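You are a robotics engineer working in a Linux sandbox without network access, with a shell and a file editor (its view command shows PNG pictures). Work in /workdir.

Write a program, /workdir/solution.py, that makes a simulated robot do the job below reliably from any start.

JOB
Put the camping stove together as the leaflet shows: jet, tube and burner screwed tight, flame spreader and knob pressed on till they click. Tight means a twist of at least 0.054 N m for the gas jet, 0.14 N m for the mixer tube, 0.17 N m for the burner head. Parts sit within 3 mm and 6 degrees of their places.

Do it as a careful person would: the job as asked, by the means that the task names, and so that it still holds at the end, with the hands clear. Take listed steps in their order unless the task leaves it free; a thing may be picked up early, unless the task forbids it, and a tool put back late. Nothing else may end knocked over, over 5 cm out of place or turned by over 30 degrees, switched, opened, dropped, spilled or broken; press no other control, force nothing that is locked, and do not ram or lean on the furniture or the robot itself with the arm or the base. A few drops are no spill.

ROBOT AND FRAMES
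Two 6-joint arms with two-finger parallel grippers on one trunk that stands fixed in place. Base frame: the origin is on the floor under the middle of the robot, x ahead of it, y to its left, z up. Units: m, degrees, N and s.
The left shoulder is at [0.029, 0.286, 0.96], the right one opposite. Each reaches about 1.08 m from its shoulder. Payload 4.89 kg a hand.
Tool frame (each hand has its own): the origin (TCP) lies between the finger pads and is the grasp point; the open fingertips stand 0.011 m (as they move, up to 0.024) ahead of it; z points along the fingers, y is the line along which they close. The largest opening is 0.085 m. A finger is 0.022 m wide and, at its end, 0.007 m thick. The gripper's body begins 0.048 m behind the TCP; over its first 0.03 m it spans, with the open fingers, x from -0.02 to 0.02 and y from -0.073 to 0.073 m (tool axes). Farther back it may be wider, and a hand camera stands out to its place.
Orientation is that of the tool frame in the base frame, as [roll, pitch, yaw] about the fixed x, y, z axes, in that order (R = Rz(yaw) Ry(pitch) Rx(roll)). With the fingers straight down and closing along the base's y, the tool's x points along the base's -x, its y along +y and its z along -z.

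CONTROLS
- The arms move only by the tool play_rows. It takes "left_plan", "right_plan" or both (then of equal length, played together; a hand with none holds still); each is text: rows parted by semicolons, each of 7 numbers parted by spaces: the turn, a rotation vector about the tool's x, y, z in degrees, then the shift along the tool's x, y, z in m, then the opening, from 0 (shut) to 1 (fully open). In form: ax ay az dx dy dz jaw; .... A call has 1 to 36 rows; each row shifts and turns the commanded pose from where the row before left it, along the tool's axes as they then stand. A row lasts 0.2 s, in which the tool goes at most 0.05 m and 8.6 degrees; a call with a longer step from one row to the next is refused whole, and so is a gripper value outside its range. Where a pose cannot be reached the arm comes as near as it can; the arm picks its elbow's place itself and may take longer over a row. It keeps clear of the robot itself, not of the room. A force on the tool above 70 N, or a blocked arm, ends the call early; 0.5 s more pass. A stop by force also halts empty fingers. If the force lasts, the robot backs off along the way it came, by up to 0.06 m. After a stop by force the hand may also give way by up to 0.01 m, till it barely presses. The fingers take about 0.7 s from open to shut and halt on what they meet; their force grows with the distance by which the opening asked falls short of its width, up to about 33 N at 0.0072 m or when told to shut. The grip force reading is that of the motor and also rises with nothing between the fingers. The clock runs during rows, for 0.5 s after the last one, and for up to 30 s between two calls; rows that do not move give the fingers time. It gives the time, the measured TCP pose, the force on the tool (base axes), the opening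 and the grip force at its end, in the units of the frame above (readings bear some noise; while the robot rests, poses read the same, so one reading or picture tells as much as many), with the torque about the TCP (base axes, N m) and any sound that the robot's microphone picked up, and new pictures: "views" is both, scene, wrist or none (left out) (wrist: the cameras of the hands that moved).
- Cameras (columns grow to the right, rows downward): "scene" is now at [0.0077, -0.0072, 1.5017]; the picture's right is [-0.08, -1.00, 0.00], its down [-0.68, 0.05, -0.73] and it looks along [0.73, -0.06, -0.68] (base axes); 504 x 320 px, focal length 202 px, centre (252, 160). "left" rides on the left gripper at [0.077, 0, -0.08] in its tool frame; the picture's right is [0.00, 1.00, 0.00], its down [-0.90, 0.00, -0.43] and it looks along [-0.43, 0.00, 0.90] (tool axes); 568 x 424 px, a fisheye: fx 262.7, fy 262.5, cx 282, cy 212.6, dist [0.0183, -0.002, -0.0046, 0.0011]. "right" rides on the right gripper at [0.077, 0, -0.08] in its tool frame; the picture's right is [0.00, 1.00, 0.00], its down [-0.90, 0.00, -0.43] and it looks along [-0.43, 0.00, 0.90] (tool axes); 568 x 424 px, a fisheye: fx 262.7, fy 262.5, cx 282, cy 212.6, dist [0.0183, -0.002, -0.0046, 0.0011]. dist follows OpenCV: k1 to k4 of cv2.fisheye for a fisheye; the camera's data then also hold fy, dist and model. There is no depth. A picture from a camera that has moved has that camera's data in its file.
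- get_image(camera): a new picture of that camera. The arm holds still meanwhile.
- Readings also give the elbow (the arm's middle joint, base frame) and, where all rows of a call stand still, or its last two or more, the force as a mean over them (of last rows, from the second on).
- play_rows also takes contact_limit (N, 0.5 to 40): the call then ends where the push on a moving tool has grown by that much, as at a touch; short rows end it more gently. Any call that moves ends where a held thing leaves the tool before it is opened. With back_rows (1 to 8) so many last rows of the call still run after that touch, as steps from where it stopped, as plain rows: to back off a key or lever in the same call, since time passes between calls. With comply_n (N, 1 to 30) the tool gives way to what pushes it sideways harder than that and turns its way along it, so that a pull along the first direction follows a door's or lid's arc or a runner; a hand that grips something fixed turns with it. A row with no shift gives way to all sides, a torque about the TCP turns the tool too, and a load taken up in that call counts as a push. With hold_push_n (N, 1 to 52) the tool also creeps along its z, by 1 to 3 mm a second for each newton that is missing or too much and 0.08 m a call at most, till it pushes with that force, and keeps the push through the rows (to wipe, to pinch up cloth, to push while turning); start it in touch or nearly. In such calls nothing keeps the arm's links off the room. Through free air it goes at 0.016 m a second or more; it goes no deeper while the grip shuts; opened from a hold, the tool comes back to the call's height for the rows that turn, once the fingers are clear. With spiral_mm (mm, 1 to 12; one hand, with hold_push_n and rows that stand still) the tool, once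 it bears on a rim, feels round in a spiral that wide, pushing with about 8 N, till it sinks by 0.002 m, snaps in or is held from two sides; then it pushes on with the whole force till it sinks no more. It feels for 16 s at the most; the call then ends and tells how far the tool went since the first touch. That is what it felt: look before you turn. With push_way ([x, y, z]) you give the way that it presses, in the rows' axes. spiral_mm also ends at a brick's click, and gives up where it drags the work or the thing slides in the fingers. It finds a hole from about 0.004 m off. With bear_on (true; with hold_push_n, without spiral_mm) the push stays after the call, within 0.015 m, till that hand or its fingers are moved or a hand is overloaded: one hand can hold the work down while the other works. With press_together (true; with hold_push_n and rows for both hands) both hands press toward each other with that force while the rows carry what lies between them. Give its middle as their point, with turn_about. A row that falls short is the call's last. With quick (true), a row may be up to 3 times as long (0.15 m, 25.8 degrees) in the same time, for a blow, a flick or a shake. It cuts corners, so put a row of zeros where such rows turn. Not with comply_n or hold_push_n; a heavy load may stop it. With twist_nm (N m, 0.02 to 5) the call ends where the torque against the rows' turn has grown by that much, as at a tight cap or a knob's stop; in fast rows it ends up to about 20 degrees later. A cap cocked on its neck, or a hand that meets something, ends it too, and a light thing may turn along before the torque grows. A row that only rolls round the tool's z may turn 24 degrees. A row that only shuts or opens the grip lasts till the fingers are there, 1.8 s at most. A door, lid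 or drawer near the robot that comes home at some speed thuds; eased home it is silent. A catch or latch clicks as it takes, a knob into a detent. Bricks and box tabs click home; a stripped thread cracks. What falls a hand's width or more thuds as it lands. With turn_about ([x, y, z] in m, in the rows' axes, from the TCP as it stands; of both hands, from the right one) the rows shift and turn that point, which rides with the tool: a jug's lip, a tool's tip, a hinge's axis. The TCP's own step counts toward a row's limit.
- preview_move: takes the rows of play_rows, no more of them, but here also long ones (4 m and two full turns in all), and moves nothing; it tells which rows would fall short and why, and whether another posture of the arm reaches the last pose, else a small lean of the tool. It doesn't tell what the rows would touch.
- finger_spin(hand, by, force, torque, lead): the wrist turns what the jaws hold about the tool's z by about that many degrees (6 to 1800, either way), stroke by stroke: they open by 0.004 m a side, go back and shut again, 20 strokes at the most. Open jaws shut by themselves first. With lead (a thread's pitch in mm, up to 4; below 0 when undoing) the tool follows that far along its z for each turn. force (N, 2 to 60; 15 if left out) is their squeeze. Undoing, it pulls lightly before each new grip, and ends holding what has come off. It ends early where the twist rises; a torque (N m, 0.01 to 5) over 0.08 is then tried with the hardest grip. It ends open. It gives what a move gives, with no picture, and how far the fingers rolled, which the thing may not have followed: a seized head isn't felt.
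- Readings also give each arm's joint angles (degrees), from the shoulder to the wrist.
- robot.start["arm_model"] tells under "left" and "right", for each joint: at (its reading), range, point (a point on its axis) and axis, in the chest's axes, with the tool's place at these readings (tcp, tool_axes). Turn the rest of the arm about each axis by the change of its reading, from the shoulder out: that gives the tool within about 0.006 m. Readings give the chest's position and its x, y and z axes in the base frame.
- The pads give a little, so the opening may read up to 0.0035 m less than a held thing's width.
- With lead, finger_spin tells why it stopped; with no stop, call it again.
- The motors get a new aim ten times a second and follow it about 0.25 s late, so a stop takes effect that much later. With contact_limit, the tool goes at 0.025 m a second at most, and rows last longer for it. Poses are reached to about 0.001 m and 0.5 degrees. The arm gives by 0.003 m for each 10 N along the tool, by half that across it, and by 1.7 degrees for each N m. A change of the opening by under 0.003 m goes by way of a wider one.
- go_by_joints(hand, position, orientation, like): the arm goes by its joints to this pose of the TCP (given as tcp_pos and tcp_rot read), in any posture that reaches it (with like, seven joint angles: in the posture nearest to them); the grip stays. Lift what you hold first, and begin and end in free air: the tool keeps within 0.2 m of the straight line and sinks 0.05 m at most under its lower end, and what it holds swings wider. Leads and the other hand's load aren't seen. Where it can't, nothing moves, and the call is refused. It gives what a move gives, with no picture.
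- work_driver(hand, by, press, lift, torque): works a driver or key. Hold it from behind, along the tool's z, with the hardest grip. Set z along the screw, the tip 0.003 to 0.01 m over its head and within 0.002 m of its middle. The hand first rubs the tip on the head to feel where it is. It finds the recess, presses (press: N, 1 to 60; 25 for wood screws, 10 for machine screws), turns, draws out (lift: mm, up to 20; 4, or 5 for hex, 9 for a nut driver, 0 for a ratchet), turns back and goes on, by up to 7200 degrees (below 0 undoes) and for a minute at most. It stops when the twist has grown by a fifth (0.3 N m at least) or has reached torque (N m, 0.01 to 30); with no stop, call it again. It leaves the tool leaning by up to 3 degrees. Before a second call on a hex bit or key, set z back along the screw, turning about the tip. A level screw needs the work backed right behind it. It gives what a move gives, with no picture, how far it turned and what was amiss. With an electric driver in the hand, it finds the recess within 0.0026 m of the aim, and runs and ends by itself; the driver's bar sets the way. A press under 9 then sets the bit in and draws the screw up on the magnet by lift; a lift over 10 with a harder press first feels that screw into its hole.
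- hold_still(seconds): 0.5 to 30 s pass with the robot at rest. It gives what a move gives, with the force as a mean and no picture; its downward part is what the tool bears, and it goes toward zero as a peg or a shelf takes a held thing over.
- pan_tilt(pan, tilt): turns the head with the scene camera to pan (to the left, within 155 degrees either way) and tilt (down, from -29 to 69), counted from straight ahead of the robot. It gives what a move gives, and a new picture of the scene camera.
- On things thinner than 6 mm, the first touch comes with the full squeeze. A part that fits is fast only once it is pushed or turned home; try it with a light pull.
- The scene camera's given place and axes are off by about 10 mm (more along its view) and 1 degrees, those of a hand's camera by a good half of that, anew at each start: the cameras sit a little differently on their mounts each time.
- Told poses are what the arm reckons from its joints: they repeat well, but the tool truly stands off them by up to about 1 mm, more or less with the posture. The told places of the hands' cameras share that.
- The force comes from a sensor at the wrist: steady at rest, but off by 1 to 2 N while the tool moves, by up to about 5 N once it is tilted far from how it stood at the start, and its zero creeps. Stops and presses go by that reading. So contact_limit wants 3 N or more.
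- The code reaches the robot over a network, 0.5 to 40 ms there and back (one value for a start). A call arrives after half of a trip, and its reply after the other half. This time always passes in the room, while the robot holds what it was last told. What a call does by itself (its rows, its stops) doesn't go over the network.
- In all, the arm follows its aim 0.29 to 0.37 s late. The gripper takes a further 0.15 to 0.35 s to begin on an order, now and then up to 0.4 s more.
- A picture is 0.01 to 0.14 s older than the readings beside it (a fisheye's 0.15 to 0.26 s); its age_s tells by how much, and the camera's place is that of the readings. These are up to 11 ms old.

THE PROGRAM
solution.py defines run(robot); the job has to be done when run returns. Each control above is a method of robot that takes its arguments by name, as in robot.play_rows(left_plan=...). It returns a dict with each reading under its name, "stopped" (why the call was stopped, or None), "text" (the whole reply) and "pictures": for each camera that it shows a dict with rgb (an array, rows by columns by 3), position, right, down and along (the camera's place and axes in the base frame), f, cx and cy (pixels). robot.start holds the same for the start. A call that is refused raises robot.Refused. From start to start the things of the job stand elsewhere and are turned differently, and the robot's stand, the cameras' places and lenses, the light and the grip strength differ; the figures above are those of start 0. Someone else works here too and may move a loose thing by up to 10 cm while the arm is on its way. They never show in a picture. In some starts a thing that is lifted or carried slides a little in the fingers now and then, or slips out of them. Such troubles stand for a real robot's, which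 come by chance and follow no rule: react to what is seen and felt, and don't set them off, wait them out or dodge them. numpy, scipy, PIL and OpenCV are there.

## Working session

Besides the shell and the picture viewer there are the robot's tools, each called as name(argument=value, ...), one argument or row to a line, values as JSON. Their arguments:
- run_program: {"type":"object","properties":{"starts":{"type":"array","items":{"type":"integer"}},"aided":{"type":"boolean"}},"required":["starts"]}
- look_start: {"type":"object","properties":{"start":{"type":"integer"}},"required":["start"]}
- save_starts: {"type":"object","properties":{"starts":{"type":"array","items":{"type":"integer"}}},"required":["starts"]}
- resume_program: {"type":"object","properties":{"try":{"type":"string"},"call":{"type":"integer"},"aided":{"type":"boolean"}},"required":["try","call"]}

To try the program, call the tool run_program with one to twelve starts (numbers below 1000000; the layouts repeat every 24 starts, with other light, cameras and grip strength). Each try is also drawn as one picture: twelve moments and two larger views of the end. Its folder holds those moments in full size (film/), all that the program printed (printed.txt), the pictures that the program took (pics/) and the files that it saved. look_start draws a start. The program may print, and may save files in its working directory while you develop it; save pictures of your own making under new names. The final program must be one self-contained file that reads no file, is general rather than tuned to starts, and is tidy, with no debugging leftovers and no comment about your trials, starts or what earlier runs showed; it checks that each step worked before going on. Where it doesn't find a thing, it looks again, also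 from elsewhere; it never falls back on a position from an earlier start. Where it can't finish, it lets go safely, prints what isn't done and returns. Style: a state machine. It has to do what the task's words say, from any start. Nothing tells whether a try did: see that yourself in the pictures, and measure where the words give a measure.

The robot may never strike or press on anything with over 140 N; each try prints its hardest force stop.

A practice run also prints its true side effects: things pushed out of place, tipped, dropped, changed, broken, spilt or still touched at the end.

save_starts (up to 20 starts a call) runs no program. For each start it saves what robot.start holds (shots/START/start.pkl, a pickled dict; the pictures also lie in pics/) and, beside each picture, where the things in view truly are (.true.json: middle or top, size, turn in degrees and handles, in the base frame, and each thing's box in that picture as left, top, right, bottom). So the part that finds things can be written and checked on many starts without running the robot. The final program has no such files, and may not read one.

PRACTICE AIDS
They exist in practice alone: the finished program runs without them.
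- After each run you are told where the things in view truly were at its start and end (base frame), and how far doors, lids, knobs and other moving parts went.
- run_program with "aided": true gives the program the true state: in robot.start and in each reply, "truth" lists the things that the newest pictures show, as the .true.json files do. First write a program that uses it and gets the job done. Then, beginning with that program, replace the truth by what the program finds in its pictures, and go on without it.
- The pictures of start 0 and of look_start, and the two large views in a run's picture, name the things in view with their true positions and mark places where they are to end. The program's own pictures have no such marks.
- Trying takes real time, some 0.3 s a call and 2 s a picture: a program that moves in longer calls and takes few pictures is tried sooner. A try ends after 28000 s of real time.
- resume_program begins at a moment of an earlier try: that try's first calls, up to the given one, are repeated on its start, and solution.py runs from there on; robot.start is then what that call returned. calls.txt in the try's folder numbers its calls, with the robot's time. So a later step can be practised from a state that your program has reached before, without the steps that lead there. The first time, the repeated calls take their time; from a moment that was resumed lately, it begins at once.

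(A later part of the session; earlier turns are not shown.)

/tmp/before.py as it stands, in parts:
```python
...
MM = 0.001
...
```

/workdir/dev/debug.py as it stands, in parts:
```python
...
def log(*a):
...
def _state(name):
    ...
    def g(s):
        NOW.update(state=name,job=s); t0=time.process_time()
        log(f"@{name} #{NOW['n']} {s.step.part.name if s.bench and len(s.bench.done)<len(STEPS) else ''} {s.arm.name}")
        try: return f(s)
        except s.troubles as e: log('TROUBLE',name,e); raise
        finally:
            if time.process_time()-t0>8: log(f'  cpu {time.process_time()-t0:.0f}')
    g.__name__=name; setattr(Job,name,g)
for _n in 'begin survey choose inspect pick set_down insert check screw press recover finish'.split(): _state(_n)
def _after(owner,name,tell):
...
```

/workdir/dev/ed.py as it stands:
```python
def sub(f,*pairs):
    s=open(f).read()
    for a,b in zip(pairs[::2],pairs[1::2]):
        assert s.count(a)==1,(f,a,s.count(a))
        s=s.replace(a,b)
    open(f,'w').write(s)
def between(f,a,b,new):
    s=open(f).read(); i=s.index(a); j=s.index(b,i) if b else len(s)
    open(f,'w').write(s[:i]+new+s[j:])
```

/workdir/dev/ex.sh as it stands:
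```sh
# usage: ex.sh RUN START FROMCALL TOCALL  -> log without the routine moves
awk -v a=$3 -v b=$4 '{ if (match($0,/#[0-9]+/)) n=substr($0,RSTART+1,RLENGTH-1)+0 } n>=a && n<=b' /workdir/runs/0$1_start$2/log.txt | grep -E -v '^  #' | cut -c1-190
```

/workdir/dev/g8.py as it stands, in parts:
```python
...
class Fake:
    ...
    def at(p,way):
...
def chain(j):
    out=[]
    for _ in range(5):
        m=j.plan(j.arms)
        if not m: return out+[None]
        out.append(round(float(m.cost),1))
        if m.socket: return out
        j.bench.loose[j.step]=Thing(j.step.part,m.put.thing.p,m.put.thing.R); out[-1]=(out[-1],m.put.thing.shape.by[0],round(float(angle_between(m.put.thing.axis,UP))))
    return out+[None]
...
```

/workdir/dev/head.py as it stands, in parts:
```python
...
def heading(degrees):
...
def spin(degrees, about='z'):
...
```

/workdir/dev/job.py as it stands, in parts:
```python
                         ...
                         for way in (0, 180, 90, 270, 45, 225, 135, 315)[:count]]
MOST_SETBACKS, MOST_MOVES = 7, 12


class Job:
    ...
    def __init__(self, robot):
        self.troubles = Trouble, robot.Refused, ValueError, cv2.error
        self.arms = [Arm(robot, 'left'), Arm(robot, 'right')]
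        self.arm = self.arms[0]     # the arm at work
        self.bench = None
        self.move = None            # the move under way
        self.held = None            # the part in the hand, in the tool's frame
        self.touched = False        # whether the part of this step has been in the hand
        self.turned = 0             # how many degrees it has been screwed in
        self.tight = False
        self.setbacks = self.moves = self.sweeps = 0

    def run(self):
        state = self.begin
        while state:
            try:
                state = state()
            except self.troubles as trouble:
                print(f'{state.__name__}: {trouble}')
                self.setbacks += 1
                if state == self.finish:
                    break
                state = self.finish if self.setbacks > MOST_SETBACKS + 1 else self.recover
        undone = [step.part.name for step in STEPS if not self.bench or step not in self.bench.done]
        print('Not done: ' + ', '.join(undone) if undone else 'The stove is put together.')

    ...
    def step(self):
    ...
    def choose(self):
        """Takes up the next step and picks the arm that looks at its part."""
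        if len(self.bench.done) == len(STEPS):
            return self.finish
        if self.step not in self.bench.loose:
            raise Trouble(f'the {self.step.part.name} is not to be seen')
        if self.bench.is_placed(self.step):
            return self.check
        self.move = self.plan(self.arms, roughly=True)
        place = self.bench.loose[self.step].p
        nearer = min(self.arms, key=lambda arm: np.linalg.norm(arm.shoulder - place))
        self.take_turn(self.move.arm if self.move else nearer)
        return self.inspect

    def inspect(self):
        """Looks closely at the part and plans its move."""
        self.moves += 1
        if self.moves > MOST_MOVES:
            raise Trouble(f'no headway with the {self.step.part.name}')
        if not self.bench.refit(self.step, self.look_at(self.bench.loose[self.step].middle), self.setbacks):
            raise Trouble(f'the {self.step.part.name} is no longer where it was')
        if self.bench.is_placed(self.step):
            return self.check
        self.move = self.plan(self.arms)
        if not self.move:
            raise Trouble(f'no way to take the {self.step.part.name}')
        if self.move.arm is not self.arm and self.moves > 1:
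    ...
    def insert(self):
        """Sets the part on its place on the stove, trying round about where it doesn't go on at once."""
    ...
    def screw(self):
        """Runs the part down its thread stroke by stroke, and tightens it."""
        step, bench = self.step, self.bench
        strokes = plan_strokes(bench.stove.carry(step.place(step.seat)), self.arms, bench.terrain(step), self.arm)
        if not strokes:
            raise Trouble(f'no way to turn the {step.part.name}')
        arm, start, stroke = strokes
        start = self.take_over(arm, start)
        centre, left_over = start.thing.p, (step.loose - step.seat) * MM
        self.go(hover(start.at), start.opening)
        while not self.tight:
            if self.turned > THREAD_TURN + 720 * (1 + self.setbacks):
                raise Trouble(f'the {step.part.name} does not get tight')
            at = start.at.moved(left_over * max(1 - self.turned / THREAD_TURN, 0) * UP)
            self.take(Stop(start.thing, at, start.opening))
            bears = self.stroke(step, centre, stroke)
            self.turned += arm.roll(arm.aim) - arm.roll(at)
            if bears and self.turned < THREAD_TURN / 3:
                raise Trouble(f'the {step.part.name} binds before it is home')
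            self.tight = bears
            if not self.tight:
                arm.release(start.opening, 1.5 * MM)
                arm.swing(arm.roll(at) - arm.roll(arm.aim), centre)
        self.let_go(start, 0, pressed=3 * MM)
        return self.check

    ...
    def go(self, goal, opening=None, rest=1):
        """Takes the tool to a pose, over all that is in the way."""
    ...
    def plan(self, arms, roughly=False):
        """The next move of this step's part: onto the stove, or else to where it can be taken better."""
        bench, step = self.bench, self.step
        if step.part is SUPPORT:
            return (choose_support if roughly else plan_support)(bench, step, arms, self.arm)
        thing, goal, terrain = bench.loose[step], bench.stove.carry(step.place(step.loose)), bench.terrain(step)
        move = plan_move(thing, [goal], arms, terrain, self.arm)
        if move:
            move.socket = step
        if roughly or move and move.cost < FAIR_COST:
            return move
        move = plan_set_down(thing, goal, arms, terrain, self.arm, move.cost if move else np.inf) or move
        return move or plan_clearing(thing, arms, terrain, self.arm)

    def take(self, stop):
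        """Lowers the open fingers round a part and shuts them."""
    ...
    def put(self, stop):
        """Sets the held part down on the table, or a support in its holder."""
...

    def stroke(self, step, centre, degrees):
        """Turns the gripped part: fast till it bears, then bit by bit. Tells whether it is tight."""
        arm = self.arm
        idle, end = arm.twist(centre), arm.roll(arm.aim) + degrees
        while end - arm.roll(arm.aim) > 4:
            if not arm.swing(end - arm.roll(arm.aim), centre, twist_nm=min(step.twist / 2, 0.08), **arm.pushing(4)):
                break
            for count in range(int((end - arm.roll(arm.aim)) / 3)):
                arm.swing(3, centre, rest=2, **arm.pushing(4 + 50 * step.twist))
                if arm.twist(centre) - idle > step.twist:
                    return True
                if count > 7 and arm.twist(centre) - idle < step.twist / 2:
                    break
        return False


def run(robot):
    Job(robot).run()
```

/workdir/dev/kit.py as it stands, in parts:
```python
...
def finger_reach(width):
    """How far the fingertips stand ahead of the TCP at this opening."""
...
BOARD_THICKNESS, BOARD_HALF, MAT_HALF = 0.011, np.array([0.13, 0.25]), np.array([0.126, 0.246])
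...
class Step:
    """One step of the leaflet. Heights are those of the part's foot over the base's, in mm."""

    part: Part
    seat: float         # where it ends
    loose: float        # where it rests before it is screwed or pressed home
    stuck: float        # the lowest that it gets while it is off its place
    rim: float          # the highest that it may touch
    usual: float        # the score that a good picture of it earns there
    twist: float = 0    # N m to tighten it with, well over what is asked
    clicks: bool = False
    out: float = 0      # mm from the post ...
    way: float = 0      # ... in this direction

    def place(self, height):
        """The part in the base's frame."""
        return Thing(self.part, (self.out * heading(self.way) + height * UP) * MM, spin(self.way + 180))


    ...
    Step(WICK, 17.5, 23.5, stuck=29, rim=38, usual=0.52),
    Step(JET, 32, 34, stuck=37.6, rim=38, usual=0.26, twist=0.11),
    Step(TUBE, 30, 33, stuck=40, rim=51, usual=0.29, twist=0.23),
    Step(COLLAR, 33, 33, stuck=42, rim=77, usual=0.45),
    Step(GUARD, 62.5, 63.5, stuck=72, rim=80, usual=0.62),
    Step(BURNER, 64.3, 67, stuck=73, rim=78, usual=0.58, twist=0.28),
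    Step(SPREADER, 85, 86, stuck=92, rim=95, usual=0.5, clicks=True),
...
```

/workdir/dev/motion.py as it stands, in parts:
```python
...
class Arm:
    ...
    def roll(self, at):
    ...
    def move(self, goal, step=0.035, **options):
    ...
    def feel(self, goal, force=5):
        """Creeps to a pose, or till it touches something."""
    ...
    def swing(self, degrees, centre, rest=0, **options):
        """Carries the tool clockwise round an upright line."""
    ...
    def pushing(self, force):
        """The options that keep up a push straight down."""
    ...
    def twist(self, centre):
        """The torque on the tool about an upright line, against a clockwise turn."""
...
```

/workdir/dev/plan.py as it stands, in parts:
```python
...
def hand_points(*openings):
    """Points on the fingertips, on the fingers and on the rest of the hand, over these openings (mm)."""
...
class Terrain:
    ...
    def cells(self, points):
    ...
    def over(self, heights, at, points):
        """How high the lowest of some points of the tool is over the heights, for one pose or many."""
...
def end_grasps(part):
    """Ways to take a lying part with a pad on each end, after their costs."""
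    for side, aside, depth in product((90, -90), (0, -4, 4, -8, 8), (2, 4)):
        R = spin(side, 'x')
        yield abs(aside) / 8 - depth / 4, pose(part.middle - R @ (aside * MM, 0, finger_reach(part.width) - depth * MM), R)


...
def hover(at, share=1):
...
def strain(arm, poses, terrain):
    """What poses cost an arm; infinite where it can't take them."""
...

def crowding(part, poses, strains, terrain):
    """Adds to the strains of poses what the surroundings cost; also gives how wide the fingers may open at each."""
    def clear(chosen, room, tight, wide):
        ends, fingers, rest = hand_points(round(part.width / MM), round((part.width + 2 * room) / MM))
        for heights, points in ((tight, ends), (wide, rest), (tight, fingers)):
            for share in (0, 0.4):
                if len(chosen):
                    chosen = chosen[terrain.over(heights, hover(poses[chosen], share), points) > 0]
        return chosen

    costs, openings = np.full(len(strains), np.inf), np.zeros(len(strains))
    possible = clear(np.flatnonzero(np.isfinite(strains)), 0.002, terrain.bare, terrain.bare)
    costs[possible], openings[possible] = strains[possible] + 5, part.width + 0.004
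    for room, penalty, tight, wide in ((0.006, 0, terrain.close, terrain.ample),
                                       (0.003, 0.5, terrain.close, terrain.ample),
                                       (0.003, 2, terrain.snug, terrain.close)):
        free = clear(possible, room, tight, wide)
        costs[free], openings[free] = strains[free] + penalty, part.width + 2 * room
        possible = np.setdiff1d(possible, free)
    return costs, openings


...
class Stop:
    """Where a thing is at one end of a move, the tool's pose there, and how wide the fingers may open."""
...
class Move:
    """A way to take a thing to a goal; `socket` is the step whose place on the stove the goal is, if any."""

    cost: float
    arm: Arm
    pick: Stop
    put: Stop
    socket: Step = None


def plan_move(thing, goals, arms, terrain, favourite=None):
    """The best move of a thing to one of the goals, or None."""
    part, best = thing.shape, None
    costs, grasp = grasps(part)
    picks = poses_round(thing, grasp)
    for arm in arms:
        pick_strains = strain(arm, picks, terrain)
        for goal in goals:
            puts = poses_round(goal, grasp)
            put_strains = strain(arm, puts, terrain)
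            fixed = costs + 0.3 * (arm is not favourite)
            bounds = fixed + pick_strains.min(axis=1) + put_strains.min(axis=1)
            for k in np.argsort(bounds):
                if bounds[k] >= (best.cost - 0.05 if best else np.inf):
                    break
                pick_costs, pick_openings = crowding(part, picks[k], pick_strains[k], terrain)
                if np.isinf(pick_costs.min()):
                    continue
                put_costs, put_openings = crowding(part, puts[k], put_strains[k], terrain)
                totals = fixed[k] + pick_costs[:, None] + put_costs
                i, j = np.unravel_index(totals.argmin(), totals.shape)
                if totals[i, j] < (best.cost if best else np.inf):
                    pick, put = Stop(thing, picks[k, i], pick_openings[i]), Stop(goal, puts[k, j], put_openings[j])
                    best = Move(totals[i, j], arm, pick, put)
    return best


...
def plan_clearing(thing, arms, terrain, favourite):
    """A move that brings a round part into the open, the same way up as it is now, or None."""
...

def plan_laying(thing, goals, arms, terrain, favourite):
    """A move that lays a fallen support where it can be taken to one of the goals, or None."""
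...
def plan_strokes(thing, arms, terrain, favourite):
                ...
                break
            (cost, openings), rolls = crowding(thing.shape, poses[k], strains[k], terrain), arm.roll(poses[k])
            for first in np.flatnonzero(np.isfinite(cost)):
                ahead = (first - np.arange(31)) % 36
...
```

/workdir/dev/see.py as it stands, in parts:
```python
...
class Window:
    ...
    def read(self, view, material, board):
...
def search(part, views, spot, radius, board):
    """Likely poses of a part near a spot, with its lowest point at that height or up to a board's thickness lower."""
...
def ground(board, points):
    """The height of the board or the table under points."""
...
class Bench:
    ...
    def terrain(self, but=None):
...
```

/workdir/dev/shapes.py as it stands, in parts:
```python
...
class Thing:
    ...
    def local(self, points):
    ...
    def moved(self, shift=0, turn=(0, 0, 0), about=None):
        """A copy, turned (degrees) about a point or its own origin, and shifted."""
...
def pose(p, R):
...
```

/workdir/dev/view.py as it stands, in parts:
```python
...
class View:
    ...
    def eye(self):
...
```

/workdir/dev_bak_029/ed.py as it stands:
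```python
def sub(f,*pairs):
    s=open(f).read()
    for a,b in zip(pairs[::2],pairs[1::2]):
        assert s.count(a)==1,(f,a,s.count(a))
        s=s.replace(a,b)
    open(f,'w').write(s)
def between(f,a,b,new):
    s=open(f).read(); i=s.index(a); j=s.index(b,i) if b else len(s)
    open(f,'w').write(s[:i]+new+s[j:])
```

```bash
cd /workdir/dev; cat > tw.sh <<'EOF'
awk -v p="^@screw.*$3" '$0~p{f=1} /^@(check|recover)/{f=0} f' ../runs/0$1_start$2/log.txt | sed -E 's/stopped in row [0-9]* \(.* hand\): the torque grew by the amount asked/TW/' | grep -B1 -E "hold=" | grep -v '^--' | sed -E 's/ *#([0-9]*) . [0-9.]* (n[0-9]*) (.*) p=[^,]*,[^,]*,([^ ]*) r=[^,]*,[^,]*,([^ ]*) F=([^ ]*) Tz=([^ ]*) w=([^ ]*)/\2 \4 \5 F\6 T\7 \8/' | tail -$4 | paste - - -; echo
EOF
sh tw.sh 29 15 jet 30; sh tw.sh 24 30 jet 6; sh tw.sh 24 34 jet 9; sh tw.sh 29 18 jet 81; sh tw.sh 29 18 head 12
```

```text
n1 0.8173 -20.3 F-0.6,-0.3,0.8 T-0.07 0.0122  	n36 0.8171 -56.0 F-0.2,0.5,0.7 T0.03 0.0119 TW 	n3 0.817 -58.7 F-3.0,-1.0,11.1 T0.05 0.0119  
n1 0.8175 -100.0 F0.6,-0.8,0.3 T0.02 0.0136  	n29 0.8165 20.0 F-3.8,-0.8,4.7 T0.05 0.0119  	n1 0.8163 -100.3 F0.0,-0.1,0.3 T0.05 0.0119  
n29 0.8156 19.7 F-1.4,-0.5,4.2 T0.05 0.0119  	n1 0.8162 -99.7 F-0.3,-0.4,0.2 T0.04 0.0119  	n29 0.8154 19.8 F-3.0,1.9,4.9 T0.03 0.0119  
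n1 0.8164 -99.8 F-0.4,-0.3,2.6 T0.03 0.0119  	n29 0.8158 20.0 F-0.3,-0.2,2.8 T0.06 0.0119  	n1 0.8148 -100.0 F-0.2,0.0,0.2 T0.03 0.0119  
n29 0.8146 167.2 F-0.4,-0.9,0.6 T-0.01 0.0119 TW 	n3 0.8146 164.5 F-2.6,-1.0,9.9 T0.11 0.0119  	n3 0.8146 161.5 F-2.9,-1.0,9.6 T0.12 0.0119  
n3 0.8145 158.5 F-3.1,-1.0,8.9 T0.13 0.0119  	n3 0.8145 155.6 F-3.2,-1.1,9.4 T0.14 0.0119  	n3 0.8145 152.7 F-3.0,-1.1,9.7 T0.15 0.0119  

n36 0.8153 10.0 F-1.6,0.7,5.1 T0.0 0.012  	n1 0.8154 -50.5 F0.2,-0.2,-0.8 T-0.01 0.012  	n36 0.8146 10.0 F-0.6,0.8,2.4 T0.0 0.012  
n1 0.8154 -50.4 F0.5,0.4,-0.5 T-0.04 0.012  	n36 0.8151 129.8 F-0.1,0.4,-0.6 T-0.08 0.012 TW 	n3 0.8151 127.6 F-3.0,1.6,11.7 T0.09 0.012  

n1 0.8166 -60.0 F0.5,0.3,0.2 T0.02 0.012  	n36 0.8158 0.4 F0.9,-2.7,5.6 T0.01 0.012  	n1 0.8166 -60.0 F0.4,-0.2,0.0 T0.01 0.012  
n36 0.8161 0.1 F-4.9,-0.1,4.9 T-0.01 0.012  	n1 0.8153 -60.1 F0.0,0.6,-0.2 T-0.02 0.012  	n36 0.8146 104.7 F-1.4,-0.3,0.7 T-0.07 0.012 TW 
n3 0.8145 102.6 F-2.5,1.4,9.7 T0.08 0.012  	n3 0.8145 99.6 F-2.0,1.2,8.8 T0.08 0.012  	n3 0.8144 96.5 F-2.5,1.1,8.9 T0.09 0.012  

n1 0.8159 -150.0 F-0.2,0.1,0.2 T-0.08 0.012  	n15 0.8155 92.8 F-2.6,0.7,1.0 T-0.05 0.012 TW 	n1 0.8155 -149.7 F-0.9,0.6,-0.2 T0.0 0.0123  
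n15 0.8153 -151.3 F-1.2,-0.5,-0.3 T-0.03 0.0123 TW 	n3 0.8142 -153.6 F-3.3,2.3,9.1 T0.02 0.0129  	n3 0.8133 -156.6 F-2.3,1.7,9.4 T0.0 0.0132  
n3 0.8128 -159.6 F-2.1,2.0,8.5 T0.05 0.0132  	n3 0.8125 -162.8 F-1.9,2.1,8.6 T0.01 0.0135  	n3 0.8122 -165.6 F-2.4,1.7,8.7 T-0.02 0.0135  
n3 0.812 -168.5 F0.8,1.3,10.0 T0.01 0.0135  	n3 0.812 -171.4 F-3.6,1.1,10.8 T0.01 0.0135  	n3 0.812 -174.6 F-3.8,1.7,10.6 T-0.02 0.0135  
n3 0.812 -177.6 F-3.1,1.4,9.5 T-0.02 0.0135  	n11 0.8125 151.5 F-1.6,0.3,0.9 T-0.08 0.0123 TW 	n3 0.8125 149.3 F-3.0,1.4,10.4 T0.1 0.0123  
n3 0.8124 146.5 F-2.4,0.1,9.9 T0.05 0.0129  	n3 0.8127 143.2 F-3.1,0.2,10.2 T0.06 0.0132  	n3 0.8127 140.3 F-3.2,0.7,10.1 T0.04 0.0132  
n3 0.8126 137.4 F0.2,-0.5,8.5 T0.05 0.0132  	n3 0.8126 134.5 F-0.8,0.6,10.4 T0.0 0.0135  	n3 0.8125 131.4 F-1.0,-0.3,8.8 T0.01 0.0135  
n3 0.8124 128.2 F0.3,-0.8,9.0 T-0.01 0.0135  	n3 0.8123 125.2 F0.2,-0.4,9.1 T0.0 0.0135  	n4 0.8128 94.0 F-0.2,0.4,2.2 T-0.08 0.012 TW 
n1 0.8147 -149.7 F-0.4,-0.2,0.1 T0.04 0.0123  	n15 0.8146 -151.1 F-1.0,0.1,0.5 T-0.04 0.0123 TW 	n3 0.8139 -153.4 F-2.8,1.8,8.9 T0.05 0.0129  
n3 0.8132 -156.4 F-2.4,1.5,8.7 T0.02 0.0129  	n3 0.8128 -159.4 F-2.4,2.4,8.8 T0.03 0.0132  	n3 0.8122 -162.7 F-2.7,1.6,8.4 T0.03 0.0135  
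n3 0.812 -165.7 F-2.7,1.7,8.4 T0.03 0.0135  	n3 0.8119 -168.7 F-0.1,1.0,9.8 T-0.01 0.0135  	n3 0.8118 -171.6 F-3.0,1.4,10.3 T0.01 0.0135  
n3 0.8118 -174.7 F-0.8,1.0,9.8 T0.01 0.0135  	n3 0.8119 -177.8 F-0.9,0.0,9.9 T-0.01 0.0135  	n11 0.8124 151.5 F-0.6,0.8,2.2 T-0.09 0.0123 TW 
n3 0.8124 149.9 F-2.4,1.4,9.5 T0.1 0.0123  	n3 0.8123 146.6 F-2.9,0.2,9.3 T0.08 0.0129  	n3 0.8122 143.7 F-2.0,0.0,9.0 T0.05 0.0129  
n3 0.8125 140.6 F-0.7,-0.1,10.0 T0.07 0.0132  	n3 0.8124 137.7 F-0.5,-0.7,9.9 T0.05 0.0132  	n3 0.8123 134.7 F-0.4,0.5,10.0 T0.04 0.0135  
n3 0.8123 131.6 F-0.3,-0.6,8.2 T0.04 0.0135  	n3 0.812 128.6 F0.0,-0.6,9.9 T0.02 0.0135  	n3 0.8119 125.5 F-3.1,0.5,9.7 T-0.01 0.0135  
n4 0.8124 94.1 F-1.9,2.2,5.5 T0.05 0.012  	n1 0.8157 -149.5 F-0.4,0.1,-0.7 T0.02 0.0123  	n15 0.8156 -150.8 F0.6,0.1,0.0 T-0.01 0.0123 TW 
n3 0.8152 -153.3 F-3.2,1.5,9.9 T0.03 0.0129  	n3 0.8142 -156.3 F-2.2,2.0,9.3 T0.05 0.0129  	n3 0.8138 -159.4 F-2.6,2.5,8.7 T0.03 0.0132  
n3 0.8135 -162.3 F-2.7,1.6,8.2 T0.05 0.0132  	n3 0.8131 -165.4 F-2.6,2.3,7.9 T-0.01 0.0135  	n3 0.8128 -168.4 F1.1,0.4,8.5 T-0.03 0.0135  
n3 0.8124 -171.4 F1.1,1.2,8.4 T-0.01 0.0135  	n3 0.8121 -174.4 F0.8,1.2,9.9 T-0.02 0.0135  	n3 0.812 -177.2 F-3.2,0.5,9.1 T0.01 0.0135  
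n11 0.8127 150.0 F-1.7,0.0,1.8 T0.02 0.0123 TW 	n3 0.8126 148.1 F-3.3,1.0,10.7 T0.06 0.0123  	n3 0.8126 144.8 F-2.7,0.5,10.4 T0.06 0.0129  
n3 0.8123 142.0 F-2.4,-0.3,9.2 T0.09 0.0132  	n3 0.8123 139.0 F0.0,-0.2,9.8 T0.07 0.0132  	n3 0.8122 135.9 F-4.1,0.0,10.1 T0.06 0.0135  
n3 0.8121 132.8 F-3.6,-0.6,10.7 T0.04 0.0135  	n3 0.8121 130.0 F-2.7,-0.5,9.4 T0.05 0.0135  	n3 0.8121 126.9 F0.5,-0.1,8.8 T0.03 0.0135  
n3 0.8121 123.9 F-0.6,0.8,9.8 T0.04 0.0135  	n4 0.8125 93.7 F-0.6,0.9,5.1 T0.07 0.012  	n1 0.8152 -149.7 F-0.3,0.1,0.1 T-0.04 0.0123  
n15 0.8151 -151.4 F-0.9,0.1,-0.3 T-0.03 0.0123 TW 	n3 0.8142 -154.0 F-3.0,2.3,10.5 T0.03 0.0129  	n3 0.8136 -157.1 F-2.3,2.4,7.8 T0.02 0.0129  
n3 0.8131 -160.1 F-2.0,2.2,8.5 T0.02 0.0132  	n3 0.8123 -163.0 F-1.7,2.3,8.1 T0.01 0.0132  	n3 0.8119 -166.2 F-2.8,1.5,8.4 T0.0 0.0135  
n3 0.8121 -169.2 F1.1,0.5,10.0 T0.05 0.0135  	n3 0.8121 -172.1 F0.0,1.0,8.8 T-0.01 0.0135  	n3 0.8121 -175.1 F-3.2,0.7,10.9 T0.0 0.0135  
n3 0.8121 -178.2 F-2.4,0.6,8.5 T-0.02 0.0135  	n11 0.8125 150.3 F-1.5,0.2,1.6 T-0.04 0.0123 TW 	n3 0.8124 148.4 F-2.6,0.6,10.6 T0.08 0.0123  

n15 0.8582 90.4 F2.8,-2.3,3.7 T0.02 0.0381  	n1 0.8581 -149.4 F-0.6,-0.1,0.1 T-0.1 0.0381  	n15 0.8574 90.8 F-0.2,-1.6,3.8 T0.03 0.0381  
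n1 0.8579 -149.5 F-0.7,-0.1,0.1 T-0.09 0.0381  	n15 0.8565 -174.8 F-0.3,0.2,0.0 T-0.24 0.0369 TW 	n3 0.8551 -176.9 F-3.2,1.0,16.7 T0.0 0.0369  
n3 0.8539 -179.6 F-4.1,0.8,16.9 T0.07 0.0369  	n3 0.8535 177.3 F-4.0,1.1,17.1 T0.08 0.0369  	n3 0.8529 174.6 F-3.9,1.0,17.0 T0.09 0.0369  
n3 0.8526 171.4 F-0.7,0.5,16.7 T0.12 0.0369  	n3 0.8525 168.4 F-1.9,0.1,18.1 T0.18 0.0369  	n3 0.8523 165.7 F-1.9,-0.1,16.8 T0.2 0.0369  
```

```bash
cd /workdir/dev; cat > g15.py <<'EOF'
import re,glob,os,numpy as np
A=[];B=[];C=[]
for d in sorted(glob.glob('/workdir/runs/02[1456]_start*')):
    L=open(d+'/log.txt').read().split('\n'); cur=None; out=[]
    for l in L+['@end']:
        if l.startswith('@'):
            if cur:
                R=cur; wmin=np.median([r[3] for r in R if r[1]]); op=[r for r in R if r[3]>wmin+.004]
                rest=[r[2] for r in op if r[0]==3]; sw=[r[2] for r in op if r[0]>12]; gr=[a[2] for a,b in zip(R,R[1:]) if a[0]==1 and b[1]]
                z=np.mean(rest); A+=[x-z for x in rest]; B+=[x-z for x in sw]; C+=[x-z for x in gr]
                slow=[r[2]-z for r in R if r[1] and r[0]==3]; out.append(f"{name} z{z:5.2f} med{np.median(sw)-z:5.2f} last{slow[-1]:.2f} max{max(slow):.2f}")
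            cur=[] if l.startswith('@screw') else None; name=l.split()[3][:4] if cur is not None else ''
        elif cur is not None and l.startswith('  #'):
            cur.append((int(re.search(r' n(\d+) ',l)[1]),'hold=' in l,float(re.search(r'Tz=(\S+)',l)[1]),float(re.search(r'w=(\S+)',l)[1])))
    print(os.path.basename(d),' | '.join(out))
for n,x in(('rest',A),('swing',B),('grip',C)): print(n,len(x),np.mean(x).round(3),np.std(x).round(3),np.min(x).round(2),np.max(x).round(2))
EOF
python g15.py
```

```text
numpy/_core/fromnumeric.py:3860: RuntimeWarning: Mean of empty slice.
  return _methods._mean(a, axis=axis, dtype=dtype,
numpy/_core/_methods.py:144: RuntimeWarning: invalid value encountered in scalar divide
  ret = ret.dtype.type(ret / rcount)
Traceback (most recent call last):
  File "/workdir/dev/g15.py", line 11, in <module>
    slow=[r[2]-z for r in R if r[1] and r[0]==3]; out.append(f"{name} z{z:5.2f} med{np.median(sw)-z:5.2f} last{slow[-1]:.2f} max{max(slow):.2f}")
                                                                                                               ~~~~^^^^
IndexError: list index out of range
```

```bash
cd /workdir/dev; sed -i "s/re.search(r' n(\\\\d+) ',l)/re.search(r' n(\\\\d+) ',l)/; s/op=\[r for r in R if r\[3\]>wmin+.004\]/op=[r for r in R if r[3]>wmin+.003]/" g15.py; awk '/^@screw.*jet/{f=1} /^@check/{f=0} f' ../runs/021_start26/log.txt | head -30 | cut -c1-150
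```

```text
@screw #201 gas jet left
  strokes ('right', 0, -147, np.int64(300), np.float64(0.0246))
  #202 L 443.1 n28  p=0.4693,0.3906,0.9997 r=180.0,-0.1,-165.2 F=0.4,0.2,-0.5 Tz=0.0 w=0.0847  
@screw #209 gas jet right
  strokes ('right', 0, -147, np.int64(300), np.float64(0.0246))
  #210 R 460.1 n8  p=0.8804,-0.1011,0.8505 r=179.9,-0.2,-20.7 F=0.3,0.3,0.6 Tz=0.02 w=0.0247  
  #211 R 461.3 n3  p=0.8805,-0.1011,0.8451 r=179.9,-0.2,-20.7 F=0.1,0.9,1.1 Tz=0.01 w=0.0247  
  #212 R 462.5 n3  p=0.8805,-0.101,0.8452 r=179.9,-0.2,-20.7 F=-0.1,0.8,1.2 Tz=0.02 w=0.0247  
  #213 R 463.7 n3  p=0.8817,-0.1013,0.8452 r=179.9,-0.2,-20.7 F=-0.1,0.6,0.8 Tz=0.0 w=0.0247  
  #214 R 464.9 n3  p=0.8807,-0.1008,0.8451 r=179.9,-0.2,-20.7 F=0.5,0.2,0.7 Tz=0.0 w=0.0247  
  #215 R 466.9 n7 cont=7 p=0.8811,-0.1011,0.8173 r=179.9,-0.2,-20.7 F=0.2,0.5,1.0 Tz=0.01 w=0.0247  
  #216 R 468.4 n1  p=0.8812,-0.101,0.8174 r=179.9,-0.2,-20.2 F=-0.2,0.8,1.1 Tz=0.0 w=0.0137  
  #217 R 478.6 n36 twis=0.055 hold=4 p=0.8812,-0.1008,0.8165 r=179.8,-0.1,39.7 F=1.2,-0.2,2.7 Tz=0.02 w=0.0137  
  #218 R 479.4 n1  p=0.8812,-0.1008,0.8166 r=179.8,-0.1,39.9 F=1.4,-0.1,0.9 Tz=0.01 w=0.0137  
  #219 R 480.9 n1  p=0.8812,-0.1008,0.8166 r=179.8,-0.1,39.9 F=0.4,0.2,0.3 Tz=0.01 w=0.0243  
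  #220 R 488.7 n36  p=0.8816,-0.1021,0.8168 r=-180.0,-0.1,-20.6 F=0.2,0.3,0.6 Tz=0.0 w=0.0243  
  #221 R 489.9 n3  p=0.8815,-0.1021,0.817 r=-180.0,0.0,-20.6 F=0.3,0.5,0.0 Tz=-0.01 w=0.0243  
  #222 R 491.1 n3  p=0.8804,-0.1011,0.8172 r=-180.0,0.0,-20.6 F=0.2,0.5,0.2 Tz=0.01 w=0.0243  
  #223 R 492.4 n3  p=0.8804,-0.1008,0.8158 r=-180.0,0.0,-20.6 F=0.5,0.8,0.3 Tz=0.01 w=0.0243  
  #224 R 493.6 n3  p=0.8814,-0.1012,0.8171 r=-180.0,0.0,-20.6 F=0.1,0.6,0.2 Tz=-0.01 w=0.0243  
  #225 R 495.3 n1  p=0.8814,-0.1013,0.8171 r=-180.0,0.0,-20.6 F=0.5,0.2,0.2 Tz=-0.01 w=0.0137  
  #226 R 504.7 n36 twis=0.055 hold=4 p=0.881,-0.1015,0.8163 r=180.0,-0.3,39.3 F=-0.4,1.0,4.7 Tz=0.01 w=0.0137  
  #227 R 505.5 n1  p=0.8811,-0.1015,0.8163 r=180.0,-0.3,39.4 F=0.4,0.9,0.7 Tz=-0.02 w=0.0137  
  #228 R 506.7 n1  p=0.881,-0.1015,0.8163 r=180.0,-0.3,39.4 F=0.1,0.7,0.5 Tz=0.0 w=0.0243  
  #229 R 514.5 n36  p=0.8798,-0.1011,0.8161 r=179.7,-0.2,-20.0 F=0.3,0.6,0.5 Tz=-0.01 w=0.0243  
  #230 R 515.8 n3  p=0.8798,-0.1012,0.816 r=180.0,0.4,-20.1 F=-0.1,0.5,0.5 Tz=0.0 w=0.0243  
  #231 R 517.0 n3  p=0.8806,-0.1013,0.8159 r=180.0,0.4,-20.1 F=0.0,0.7,1.2 Tz=0.0 w=0.0243  
  #232 R 518.2 n3  p=0.8806,-0.1012,0.816 r=180.0,0.4,-20.1 F=-0.1,0.6,0.9 Tz=0.0 w=0.0243  
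  #233 R 519.4 n3  p=0.8819,-0.1004,0.8158 r=180.0,0.4,-20.1 F=0.3,0.3,0.4 Tz=-0.01 w=0.0243  
  #234 R 521.3 n1  p=0.8819,-0.1009,0.8159 r=180.0,0.4,-20.2 F=0.5,0.1,0.8 Tz=0.0 w=0.0137  
```

```bash
cd /workdir/dev; sed -i 's/^            if cur:$/            if cur and any(r[1] for r in cur):/' g15.py; python g15.py 2>&1 | grep -v Warn
```

```text
021_start26 jet z 0.00 med-0.00 last0.15 max0.15 | tube z 0.00 med-0.00 last0.24 max0.24 | head z 0.01 med 0.00 last0.33 max0.33
021_start28 jet z-0.00 med 0.00 last0.15 max0.15 | tube z 0.01 med-0.00 last0.26 max0.26 | head z-0.00 med-0.00 last0.26 max0.26
021_start3 jet z 0.00 med 0.00 last0.13 max0.13 | tube z-0.01 med 0.00 last0.26 max0.26 | head z-0.03 med-0.00 last0.30 max0.30
021_start32 jet z 0.01 med-0.01 last0.13 max0.13 | tube z 0.01 med 0.01 last0.25 max0.25 | head z 0.01 med-0.00 last0.31 max0.31
021_start46 jet z-0.01 med 0.00 last0.18 max0.18 | tube z 0.01 med-0.00 last0.25 max0.25 | head z-0.00 med 0.00 last0.36 max0.36
021_start7 jet z 0.01 med-0.00 last0.12 max0.12 | tube z-0.01 med 0.00 last0.21 max0.21 | head z-0.01 med 0.01 last0.30 max0.30
024_start29 jet z 0.01 med 0.00 last0.22 max0.22 | tube z-0.00 med 0.00 last0.21 max0.21 | head z 0.00 med-0.00 last0.31 max0.31
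024_start30 jet z-0.02 med-0.00 last0.10 max0.10 | tube z-0.01 med-0.00 last0.24 max0.24 | head z-0.00 med-0.01 last0.27 max0.27
024_start33 jet z 0.01 med-0.01 last0.17 max0.17 | tube z 0.01 med 0.00 last0.25 max0.25 | head z 0.01 med 0.00 last0.28 max0.28
024_start34 jet z 0.01 med 0.00 last0.08 max0.08 | tube z 0.01 med-0.01 last0.24 max0.24 | head z 0.01 med 0.00 last0.31 max0.31
024_start36 jet z 0.00 med 0.02 last0.13 max0.13 | tube z 0.00 med 0.00 last0.25 max0.25 | head z 0.00 med-0.01 last0.32 max0.32
024_start37 jet z 0.02 med 0.00 last0.11 max0.11 | tube z 0.02 med 0.00 last0.23 max0.23 | head z 0.02 med-0.01 last0.33 max0.33
025_start38 jet z-0.01 med 0.00 last0.12 max0.12 | tube z 0.00 med 0.00 last0.26 max0.26 | head z 0.00 med-0.00 last0.28 max0.28
025_start39 jet z 0.00 med 0.01 last0.19 max0.19 | tube z 0.00 med-0.01 last0.24 max0.24 | head z-0.01 med 0.00 last0.34 max0.34
025_start41 jet z-0.00 med 0.00 last0.18 max0.18 | tube z-0.01 med 0.00 last0.24 max0.24 | head z-0.00 med-0.00 last0.34 max0.34
025_start42 jet z-0.01 med-0.00 last0.14 max0.14 | tube z-0.01 med-0.00 last0.24 max0.24 | head z 0.05 med-0.01 last0.29 max0.29
025_start44 jet z-0.01 med 0.00 last0.15 max0.15 | tube z-0.02 med-0.00 last0.22 max0.22 | head z-0.01 med-0.01 last0.29 max0.29
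025_start45 jet z-0.01 med 0.00 last0.11 max0.11 | tube z-0.01 med 0.00 last0.24 max0.24 | head z 0.00 med-0.01 last0.33 max0.33
026_start47 jet z 0.01 med-0.01 last0.10 max0.10 | tube z 0.01 med 0.00 last0.27 max0.27 | head z 0.01 med-0.00 last0.28 max0.28
026_start50 jet z-0.00 med-0.01 last0.13 max0.13 | tube z 0.00 med-0.00 last0.24 max0.24 | head z 0.01 med 0.00 last0.31 max0.31
026_start52 jet z-0.02 med-0.01 last0.13 max0.13 | tube z-0.03 med-0.00 last0.24 max0.24 | head z-0.04 med 0.01 last0.31 max0.31
026_start56 jet z-0.01 med-0.00 last0.18 max0.18 | tube z 0.00 med-0.01 last0.27 max0.27 | head z 0.01 med 0.01 last0.33 max0.33
026_start61 jet z 0.01 med-0.02 last0.13 max0.13 | tube z 0.01 med-0.00 last0.24 max0.24 | head z 0.02 med 0.00 last0.33 max0.33
026_start70 jet z 0.00 med 0.00 last0.23 max0.23 | tube z-0.00 med 0.00 last0.23 max0.23 | head z 0.01 med 0.00 last0.33 max0.33
rest 1181 0.0 0.01 -0.05 0.05
swing 348 -0.001 0.012 -0.04 0.04
grip 371 0.0 0.015 -0.08 0.05
```

```bash
cd /workdir/dev; cat > /tmp/e.py <<'EOF'
import sys; sys.path.insert(0,'/workdir/dev')
from ed import *
sub('kit.py','# N m to tighten it with, well over what is asked','# N m at which it counts as tight','twist=0.11','twist=0.054','twist=0.23','twist=0.14','twist=0.28','twist=0.17')
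sub('job.py','''        self.tight = False
        self.setbacks''','''        self.strains = 0            # how often the twist on it was over what is asked
        self.tight = False
        self.setbacks''',
'''MOST_SETBACKS, MOST_MOVES = 7, 12
''','''MOST_SETBACKS, MOST_MOVES = 7, 12
TWIST_NOISE = 0.012
''',
'''        centre, left_over = start.thing.p, (step.loose - step.seat) * MM
        self.go(hover(start.at), start.opening)
        while not self.tight:
''','''        centre, left_over = start.thing.p, (step.loose - step.seat) * MM
        self.go(hover(start.at), start.opening)
        self.strains, idle_twists = 0, []
        while not self.tight:
''',
'''            self.take(Stop(start.thing, at, start.opening))
            bears = self.stroke(step, centre, stroke)
''','''            idle_twists.append(arm.twist(centre))
            self.take(Stop(start.thing, at, start.opening))
            bears = self.stroke(centre, stroke, np.median(idle_twists))
''')
between('job.py','    def stroke(self, step, centre, degrees):','\n\ndef run(robot)','''    def stroke(self, centre, degrees, idle):
        """Turns the gripped part: fast till it bears, then bit by bit. Tells whether it is tight.

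        That takes one twist well over what is asked or, as the pads may slip before, several that are a little over.
        """
        arm, asked = self.arm, self.step.twist
        end = arm.roll(arm.aim) + degrees
        while end - arm.roll(arm.aim) > 4:
            if not arm.swing(end - arm.roll(arm.aim), centre, twist_nm=min(asked, 0.08), **arm.pushing(4)):
                break
            for count in range(int((end - arm.roll(arm.aim)) / 3)):
                arm.swing(3, centre, rest=2, **arm.pushing(5 + 75 * asked))
                share = (arm.twist(centre) - idle - TWIST_NOISE) / asked
                self.strains += share > 1.15
                if share > 1.6 or self.strains > 3:
                    return True
                if count > 7 and share < 0.7:
                    break
        return False
''')
EOF
python /tmp/e.py; sh ex.sh 29 18 590 1900 | grep -v "^  stove" | head -50; cat ../runs/029_start18/printed.txt | tail -30
```

```text
@insert #591 mixer tube left
  DROP mixer tube [ -0.93   0.74 109.86]
TROUBLE insert fake drop
@recover #594 mixer tube left
@survey #597 mixer tube left
  found [874.85  -0.44 750.2 ] uard[790 247 758]t0 llar[916 300 746]t0 knob[ 964 -285  747]t0 head[ 724 -175  755]t66 ader[ 841 -213  761]t0 tube[881   0 807]t3
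  seated True [[0.881, 0.0, 0.807], 0, [0.784, 0.83]]
  cpu 63
@choose #633 mixer tube right
@check #633 mixer tube right
  seated True [[0.881, 0.0, 0.807], 0, [0.784, 0.83]]
@screw #640 mixer tube right
  strokes ('right', 8, 108, np.int64(60), np.float64(0.034))
TROUBLE screw the mixer tube does not get tight
  cpu 18
@recover #1415 mixer tube right
@survey #1418 mixer tube right
  found [874.85  -0.44 750.2 ] llar[916 300 746]t0 uard[798 248 758]t1 knob[ 964 -285  747]t0 head[ 723 -175  755]t65 ader[ 848 -212  761]t0 tube[877  -1 802]t0
  seated True [[0.878, -0.001, 0.804], 0, [0.781, 0.827]]
  cpu 58
@choose #1455 mixer tube right
@check #1455 mixer tube right
  seated True [[0.878, -0.001, 0.804], 0, [0.781, 0.827]]
@screw #1462 mixer tube right
  strokes ('right', 4, -73, np.int64(120), np.float64(0.034))
  cpu 13
@check #1540 mixer tube right
  seated True [[0.879, -0.002, 0.804], 0, [0.781, 0.827]]
@choose #1547 air collar right
  plan rough left c0.7 tilt 4/4 roll 4/0 open 42/42 held [ 0.56 -0.   26.94] to 0
@inspect #1548 air collar left
  refit True [915.93 300.6  745.96] tilt 0 score 0.98 sh 0.48 ([0.916, 0.301, 0.747], 0)
  plan left c0.4 tilt 4/4 roll 4/0 open 42/42 held [ 0.56  0.   26.94] to 0
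@pick #1555 air collar left
  still True 0.94 shown 1.00
  DROP air collar [ 36.51 302.68  50.64]
TROUBLE pick fake drop
@recover #1564 air collar left
@survey #1567 air collar left
  found [874.85  -0.44 750.2 ] uard[799 248 758]t0 llar[914 295 746]t0 knob[ 965 -285  747]t0 head[ 723 -175  755]t66 ader[ 849 -212  761]t0
  seated False [[0.915, 0.296, 0.747], 0, [0.74, 0.754]]
  cpu 81
@choose #1603 air collar right
  plan rough left c0.8 tilt 4/4 roll -37/0 open 42/42 held [ 0.56  0.   26.94] to 0
@inspect #1604 air collar left
  refit True [914.83 295.18 745.77] tilt 0 score 0.97 sh 0.46 ([0.915, 0.296, 0.747], 0)
  plan left c0.5 tilt 4/4 roll -37/0 open 42/42 held [ 0.56 -0.   26.94] to 0
@pick #1611 air collar left
  still True 0.94 shown 1.00
@insert #1620 air collar left
  File "<frozen runpy>", line 203, in _run_module_as_main
  File "<frozen runpy>", line 88, in _run_code
  File "solution.py", line 2136, in run
    j.run()
    ~~~~~^^
  File "solution.py", line 1646, in run
    state = state()
  File "solution.py", line 2076, in g
    try: return f(s)
                ~^^^
  File "solution.py", line 1749, in insert
    put = self.peck(socket, lambda: self.move.put.shifted(before, bench.stove))
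  File "solution.py", line 1981, in peck
    self.show()
    ~~~~~~~~~^^
  File "solution.py", line 1965, in show
    other.move(pose(spot + (0, -0.073 * arm.sign, 0.13), spin(90 * arm.sign) @ down), rest=3)
    ~~~~~~~~~~^^^^^^^^^^^^^^^^^^^^^^^^^^^^^^^^^^^^^^^^^^^^^^^^^^^^^^^^^^^^^^^^^^^^^^^^^^^^^^^
  File "solution.py", line 1185, in move
    return self.follow(self.line(self.aim, goal, step), **options)
           ~~~~~~~~~~~^^^^^^^^^^^^^^^^^^^^^^^^^^^^^^^^^^^^^^^^^^^^
  File "solution.py", line 1172, in follow
    self.reply = self.listen(self.robot.play_rows(**plan, **options))
                             ~~~~~~~~~~~~~~~~~~~~^^^^^^^^^^^^^^^^^^^
  File "solution.py", line 2124, in play
    key=j.arm.name+'_plan'; rows=kw[key].split(';'); n=left.setdefault(j.step,int(rng.integers(0,52)))
                                 ~~^^^^^
KeyError: 'right_plan'
```

```bash
cd /workdir/dev; grep -E "seated|TROUBLE|DROP|^@press" ../runs/029_start15/log.txt | tail -14 | cut -c1-150; grep -E "^  stove" ../runs/029_start15/log.txt | awk '{print $(NF-3),$(NF-2),$NF}' | uniq -c | head -30; cat > /tmp/e.py <<'EOF'
import sys; sys.path.insert(0,'/workdir/dev')
from ed import *
sub('job.py','''        self.troubles = Trouble, robot.Refused, ValueError, cv2.error
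''','','except self.troubles as trouble:','except Exception as trouble:    # whatever went wrong, the hand has to get clear')
sub('debug.py',"except s.troubles as e: log('TROUBLE',name,e); raise","except Exception as e: log('TROUBLE',name,e,'' if isinstance(e,Trouble) else traceback.format_exc()); raise")
EOF
python /tmp/e.py
```

```text
TROUBLE insert fake drop
  seated False [[0.814, -0.153, 0.839], 42, [0.812, 0.866]]
  seated True [[0.83, -0.15, 0.833], 0, [0.818, 0.848]]
  seated True [[0.831, -0.15, 0.83], 0, [0.815, 0.845]]
  DROP flame spreader [ -0.08   0.33 148.33]
TROUBLE insert fake drop
  seated True [[0.831, -0.15, 0.848], 0, [0.837, 0.86]]
  seated True [[0.831, -0.15, 0.848], 0, [0.837, 0.86]]
@press #966 flame spreader right
  seated True [[0.831, -0.15, 0.847], 0, [0.836, 0.859]]
  seated True [[0.754, -0.144, 0.783], 0, [0.774, 0.792]]
  DROP pot support [  39.26 -168.    139.42]
TROUBLE pick fake drop
  seated False [[0.884, -0.338, 0.813], 31, [0.765, 0.861]]
     22 ([0.824, -0.15, -90.0)
     11 ([0.825, -0.15, -91.0)
      1 ([0.824, -0.15, -91.0)
      9 ([0.825, -0.15, -95.0)
```

```bash
cd /workdir/dev; sh build.sh debug.py; awk 'length>120' head.py shapes.py kit.py view.py see.py motion.py plan.py job.py; cat sum.py | head -30
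```

```text
2168 ../solution.py
        yield abs(aside) / 8 - depth / 4, pose(part.middle - R @ (aside * MM, 0, finger_reach(part.width) - depth * MM), R)
import sys,glob,re
# one line per run with notable events; usage: sum.py RUN [starts]
for d in sorted(glob.glob(f'/workdir/runs/{int(sys.argv[1]):03d}_start*')):
    if sys.argv[2:] and d.split('start')[1] not in sys.argv[2:]: continue
    out=[]; part=''; low=0; n=''
    for l in open(d+'/log.txt'):
        l=l.rstrip()
        if l.startswith('@'):
            w=l.split(); n=w[1]; p=w[-2] if len(w)>3 else ''
            if low>1: out.append(f'{part}:{low}pecks')
            low=0; part=p
            if w[0] in('@set_down','@press'): out.append(f'{w[0]}{n}:{p}')
        elif 'LOWER' in l: low+=1
        elif l.startswith('TROUBLE'): out.append(f'\n    {n} {l[8:110]}')
        elif l.startswith(('END','REFUSED','Traceback')) or 'Error' in l: out.append(l[:200])
        elif l.startswith('  plan') and 'rough' not in l and (m:=re.search(r' c([0-9.]+) tilt (\S+)',l)) and float(m[1])>3: out.append(f'{part}:c{m[1]},t{m[2]}')
        elif 'SLID' in l: out.append(f'{part}:{n}{l[1:]}')
        elif 'still False' in l: out.append(f'{part}:{n}{l[7:18]}')
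        elif 'thud' in l or 'crack' in l: out.append(f'{part}:{l.split()[0]}'+('THUD' if 'thud' in l else 'CRACK'))
        elif l.startswith('  cpu') and int(l.split()[1])>45: out.append(part+l[1:])
    print(d.split('/')[-1],' '.join(out))
```

```bash
cd /workdir/dev; cat > /tmp/e.py <<'EOF'
import sys; sys.path.insert(0,'/workdir/dev')
from ed import *
sub('plan.py','''        R = spin(side, 'x')
        yield abs(aside) / 8 - depth / 4, pose(part.middle - R @ (aside * MM, 0, finger_reach(part.width) - depth * MM), R)
''','''        R, middle = spin(side, 'x'), (aside * MM, 0, finger_reach(part.width) - depth * MM)
        yield abs(aside) / 8 - depth / 4, pose(part.middle - R @ middle, R)
''',
'def crowding(part, poses, strains, terrain):','def crowding(width, poses, strains, terrain):',
'hand_points(round(part.width / MM), round((part.width + 2 * room) / MM))','hand_points(round(width / MM), round((width + 2 * room) / MM))',
'strains[possible] + 5, part.width + 0.004','strains[possible] + 5, width + 0.004',
'strains[free] + penalty, part.width + 2 * room','strains[free] + penalty, width + 2 * room',
'crowding(part, picks[k]','crowding(part.width, picks[k]','crowding(part, puts[k]','crowding(part.width, puts[k]',
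'''            (cost, openings), rolls = crowding(thing.shape, poses[k], strains[k], terrain), arm.roll(poses[k])
''','''            (cost, openings), rolls = crowding(thing.shape.width, poses[k], strains[k], terrain), arm.roll(poses[k])
''',
'''    socket: Step = None
''','''    socket: Step = None
    dragged: bool = False
''',
'''def plan_laying(''','''def plan_drag(thing, arms, terrain):
    """A move that draws a part a little way toward the open, with the shut fingertips on its top; or None."""
    skin, board = thing.skin(MM), terrain.board
    top = skin[skin[:, 2] > skin[:, 2].max() - MM]
    top = top[np.linalg.norm(top - top.mean(axis=0), axis=1).argmin()]
    around = np.vstack([(thing.shape.span + out * MM) * heading(np.arange(0, 360, 15)) for out in (4, 10, 16, 22)])
    ways = []
    for shift in 0.022 * heading(np.arange(0, 360, 15)):
        end = thing.middle + shift
        level = ground(board, end) == ground(board, thing.middle) and board.local(end)[0] > -BOARD_HALF[0] - 0.025
        if level and terrain.over(terrain.bare, pose(np.outer((0.3, 0.6, 1), shift), np.eye(3)), skin).min() > -2 * MM:
            ways.append((np.mean(terrain.bare[terrain.cells(end + around)] < ground(board, end) + 3 * MM), shift))
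    leans = [np.eye(3)] + [spin(way) @ spin(lean, 'y') for lean in (12, 24, 36) for way in range(0, 360, 30)]
    tips = [(x * MM, y * MM, finger_reach(0)) for x, y in product((0, -7, 7), (0, -4, 4))]
    turns = [lean @ spin(roll) @ np.diag([-1, 1, -1]) for lean in leans for roll in range(0, 360, 20)]
    starts = pose([top - R @ tip for tip in tips for R in turns], np.array(turns * len(tips)))
    for _, shift in sorted(ways, key=lambda way: -way[0])[:4]:
        ends, options = pose(starts.p + shift, starts.R), []
        for arm in arms:
            costs = sum(crowding(0, poses, strain(arm, poses, terrain), terrain)[0] for poses in (starts, ends))
            k = np.argmin(costs + np.repeat(np.linalg.norm(np.array(tips)[:, :2], axis=1) / 0.008, len(turns)))
            stops = Stop(thing, starts[k], MM), Stop(thing.moved(shift), ends[k], MM)
            options.append(Move(costs[k], arm, *stops, dragged=True))
        if np.isfinite((move := min(options, key=lambda option: option.cost)).cost):
            return move
    return None


def plan_laying(''')
sub('job.py','''        return move or plan_clearing(thing, arms, terrain, self.arm)
''','''        return move or plan_clearing(thing, arms, terrain, self.arm) or plan_drag(thing, arms, terrain)
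''','''            return self.inspect
        return self.pick
''','''            return self.inspect
        return self.drag if self.move.dragged else self.pick

    def drag(self):
        """Draws a part out of a corner, with the shut fingers resting on it."""
        start, end, arm = self.move.pick, self.move.put, self.arm
        self.go(hover(start.at), start.opening)
        self.touched = True
        arm.feel(hover(start.at, -0.1), force=4)
        arm.move(arm.aim.moved(end.at.p - start.at.p), step=0.003, **arm.pushing(3))
        arm.move(hover(arm.aim), step=0.012)
        self.bench.loose[self.step] = end.thing
        return self.survey
''')
sub('debug.py',"inspect pick set_down","inspect drag pick set_down")
sub('g8.py',"m.put.thing.shape.by[0]","'D' if m.dragged else m.put.thing.shape.by[0]")
EOF
python /tmp/e.py; sed -n '/^class Thing/,$p' shapes.py; export OMP_NUM_THREADS=1 OPENBLAS_NUM_THREADS=1; (timeout 560 python g8.py '[20,26,30]' > /tmp/p0.txt 2>&1 &) ; timeout 560 python g8.py '[94,114,76]'; sleep 30; cat /tmp/p0.txt
```

```text
class Thing:
    """A shape at a place. Without a shape it is just a pose."""

    def __init__(self, shape, p=(0, 0, 0), R=np.eye(3)):
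        self.shape, self.p, self.R = shape, np.array(p, float), R

    def __getitem__(self, index):
        """One or some of many poses."""
        return Thing(self.shape, self.p[index], self.R[index])

    @property
    def axis(self):
        return self.R[..., 2]

    @property
    def middle(self):
        return self.world(self.shape.middle)

    def world(self, points):
        return points @ self.R.T + self.p

    def local(self, points):
        return (points - self.p) @ self.R

    def carry(self, thing):
        """Where a thing is whose place is given in this one's frame."""
        return Thing(thing.shape, self.world(thing.p), self.R @ thing.R)

    def see(self, thing):
        """A thing's place in this one's frame."""
        return Thing(thing.shape, self.local(thing.p), self.R.T @ thing.R)

    def moved(self, shift=0, turn=(0, 0, 0), about=None):
        """A copy, turned (degrees) about a point or its own origin, and shifted."""
        about, R = self.p if about is None else about, Rotation.from_rotvec(turn, degrees=True).as_matrix()
        return Thing(self.shape, about + R @ (self.p - about) + shift, R @ self.R)

    def skin(self, gap):
        return self.world(self.shape.skin(gap))


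def pose(p, R):
    return Thing(None, p, R)
94 (21, 7) gas jet tilt 90 [-36  30   5] x 793 [(0.0, 'D', 90), 8.5] 59s
114 (21, 28) burner head tilt 180 [-47 -24  14] x 833 [(0.9, 'D', 180), (9.0, 's', 90), 5.3] 61s
76 (25, 39) flame spreader tilt 40 [ 45 -24   9] x 876 [(0.9, 'D', 40), 4.3] 38s
20 (26, 56) gas jet tilt 90 [72 16  5] x 952 [(2.0, 'D', 90), (7.5, 's', 90), 7.2] 46s
26 (26, 52) air collar tilt 90 [209 212   2] x 1089 [(2.8, 'D', 90), (0.9, 'e', 90), 5.3] 124s
```

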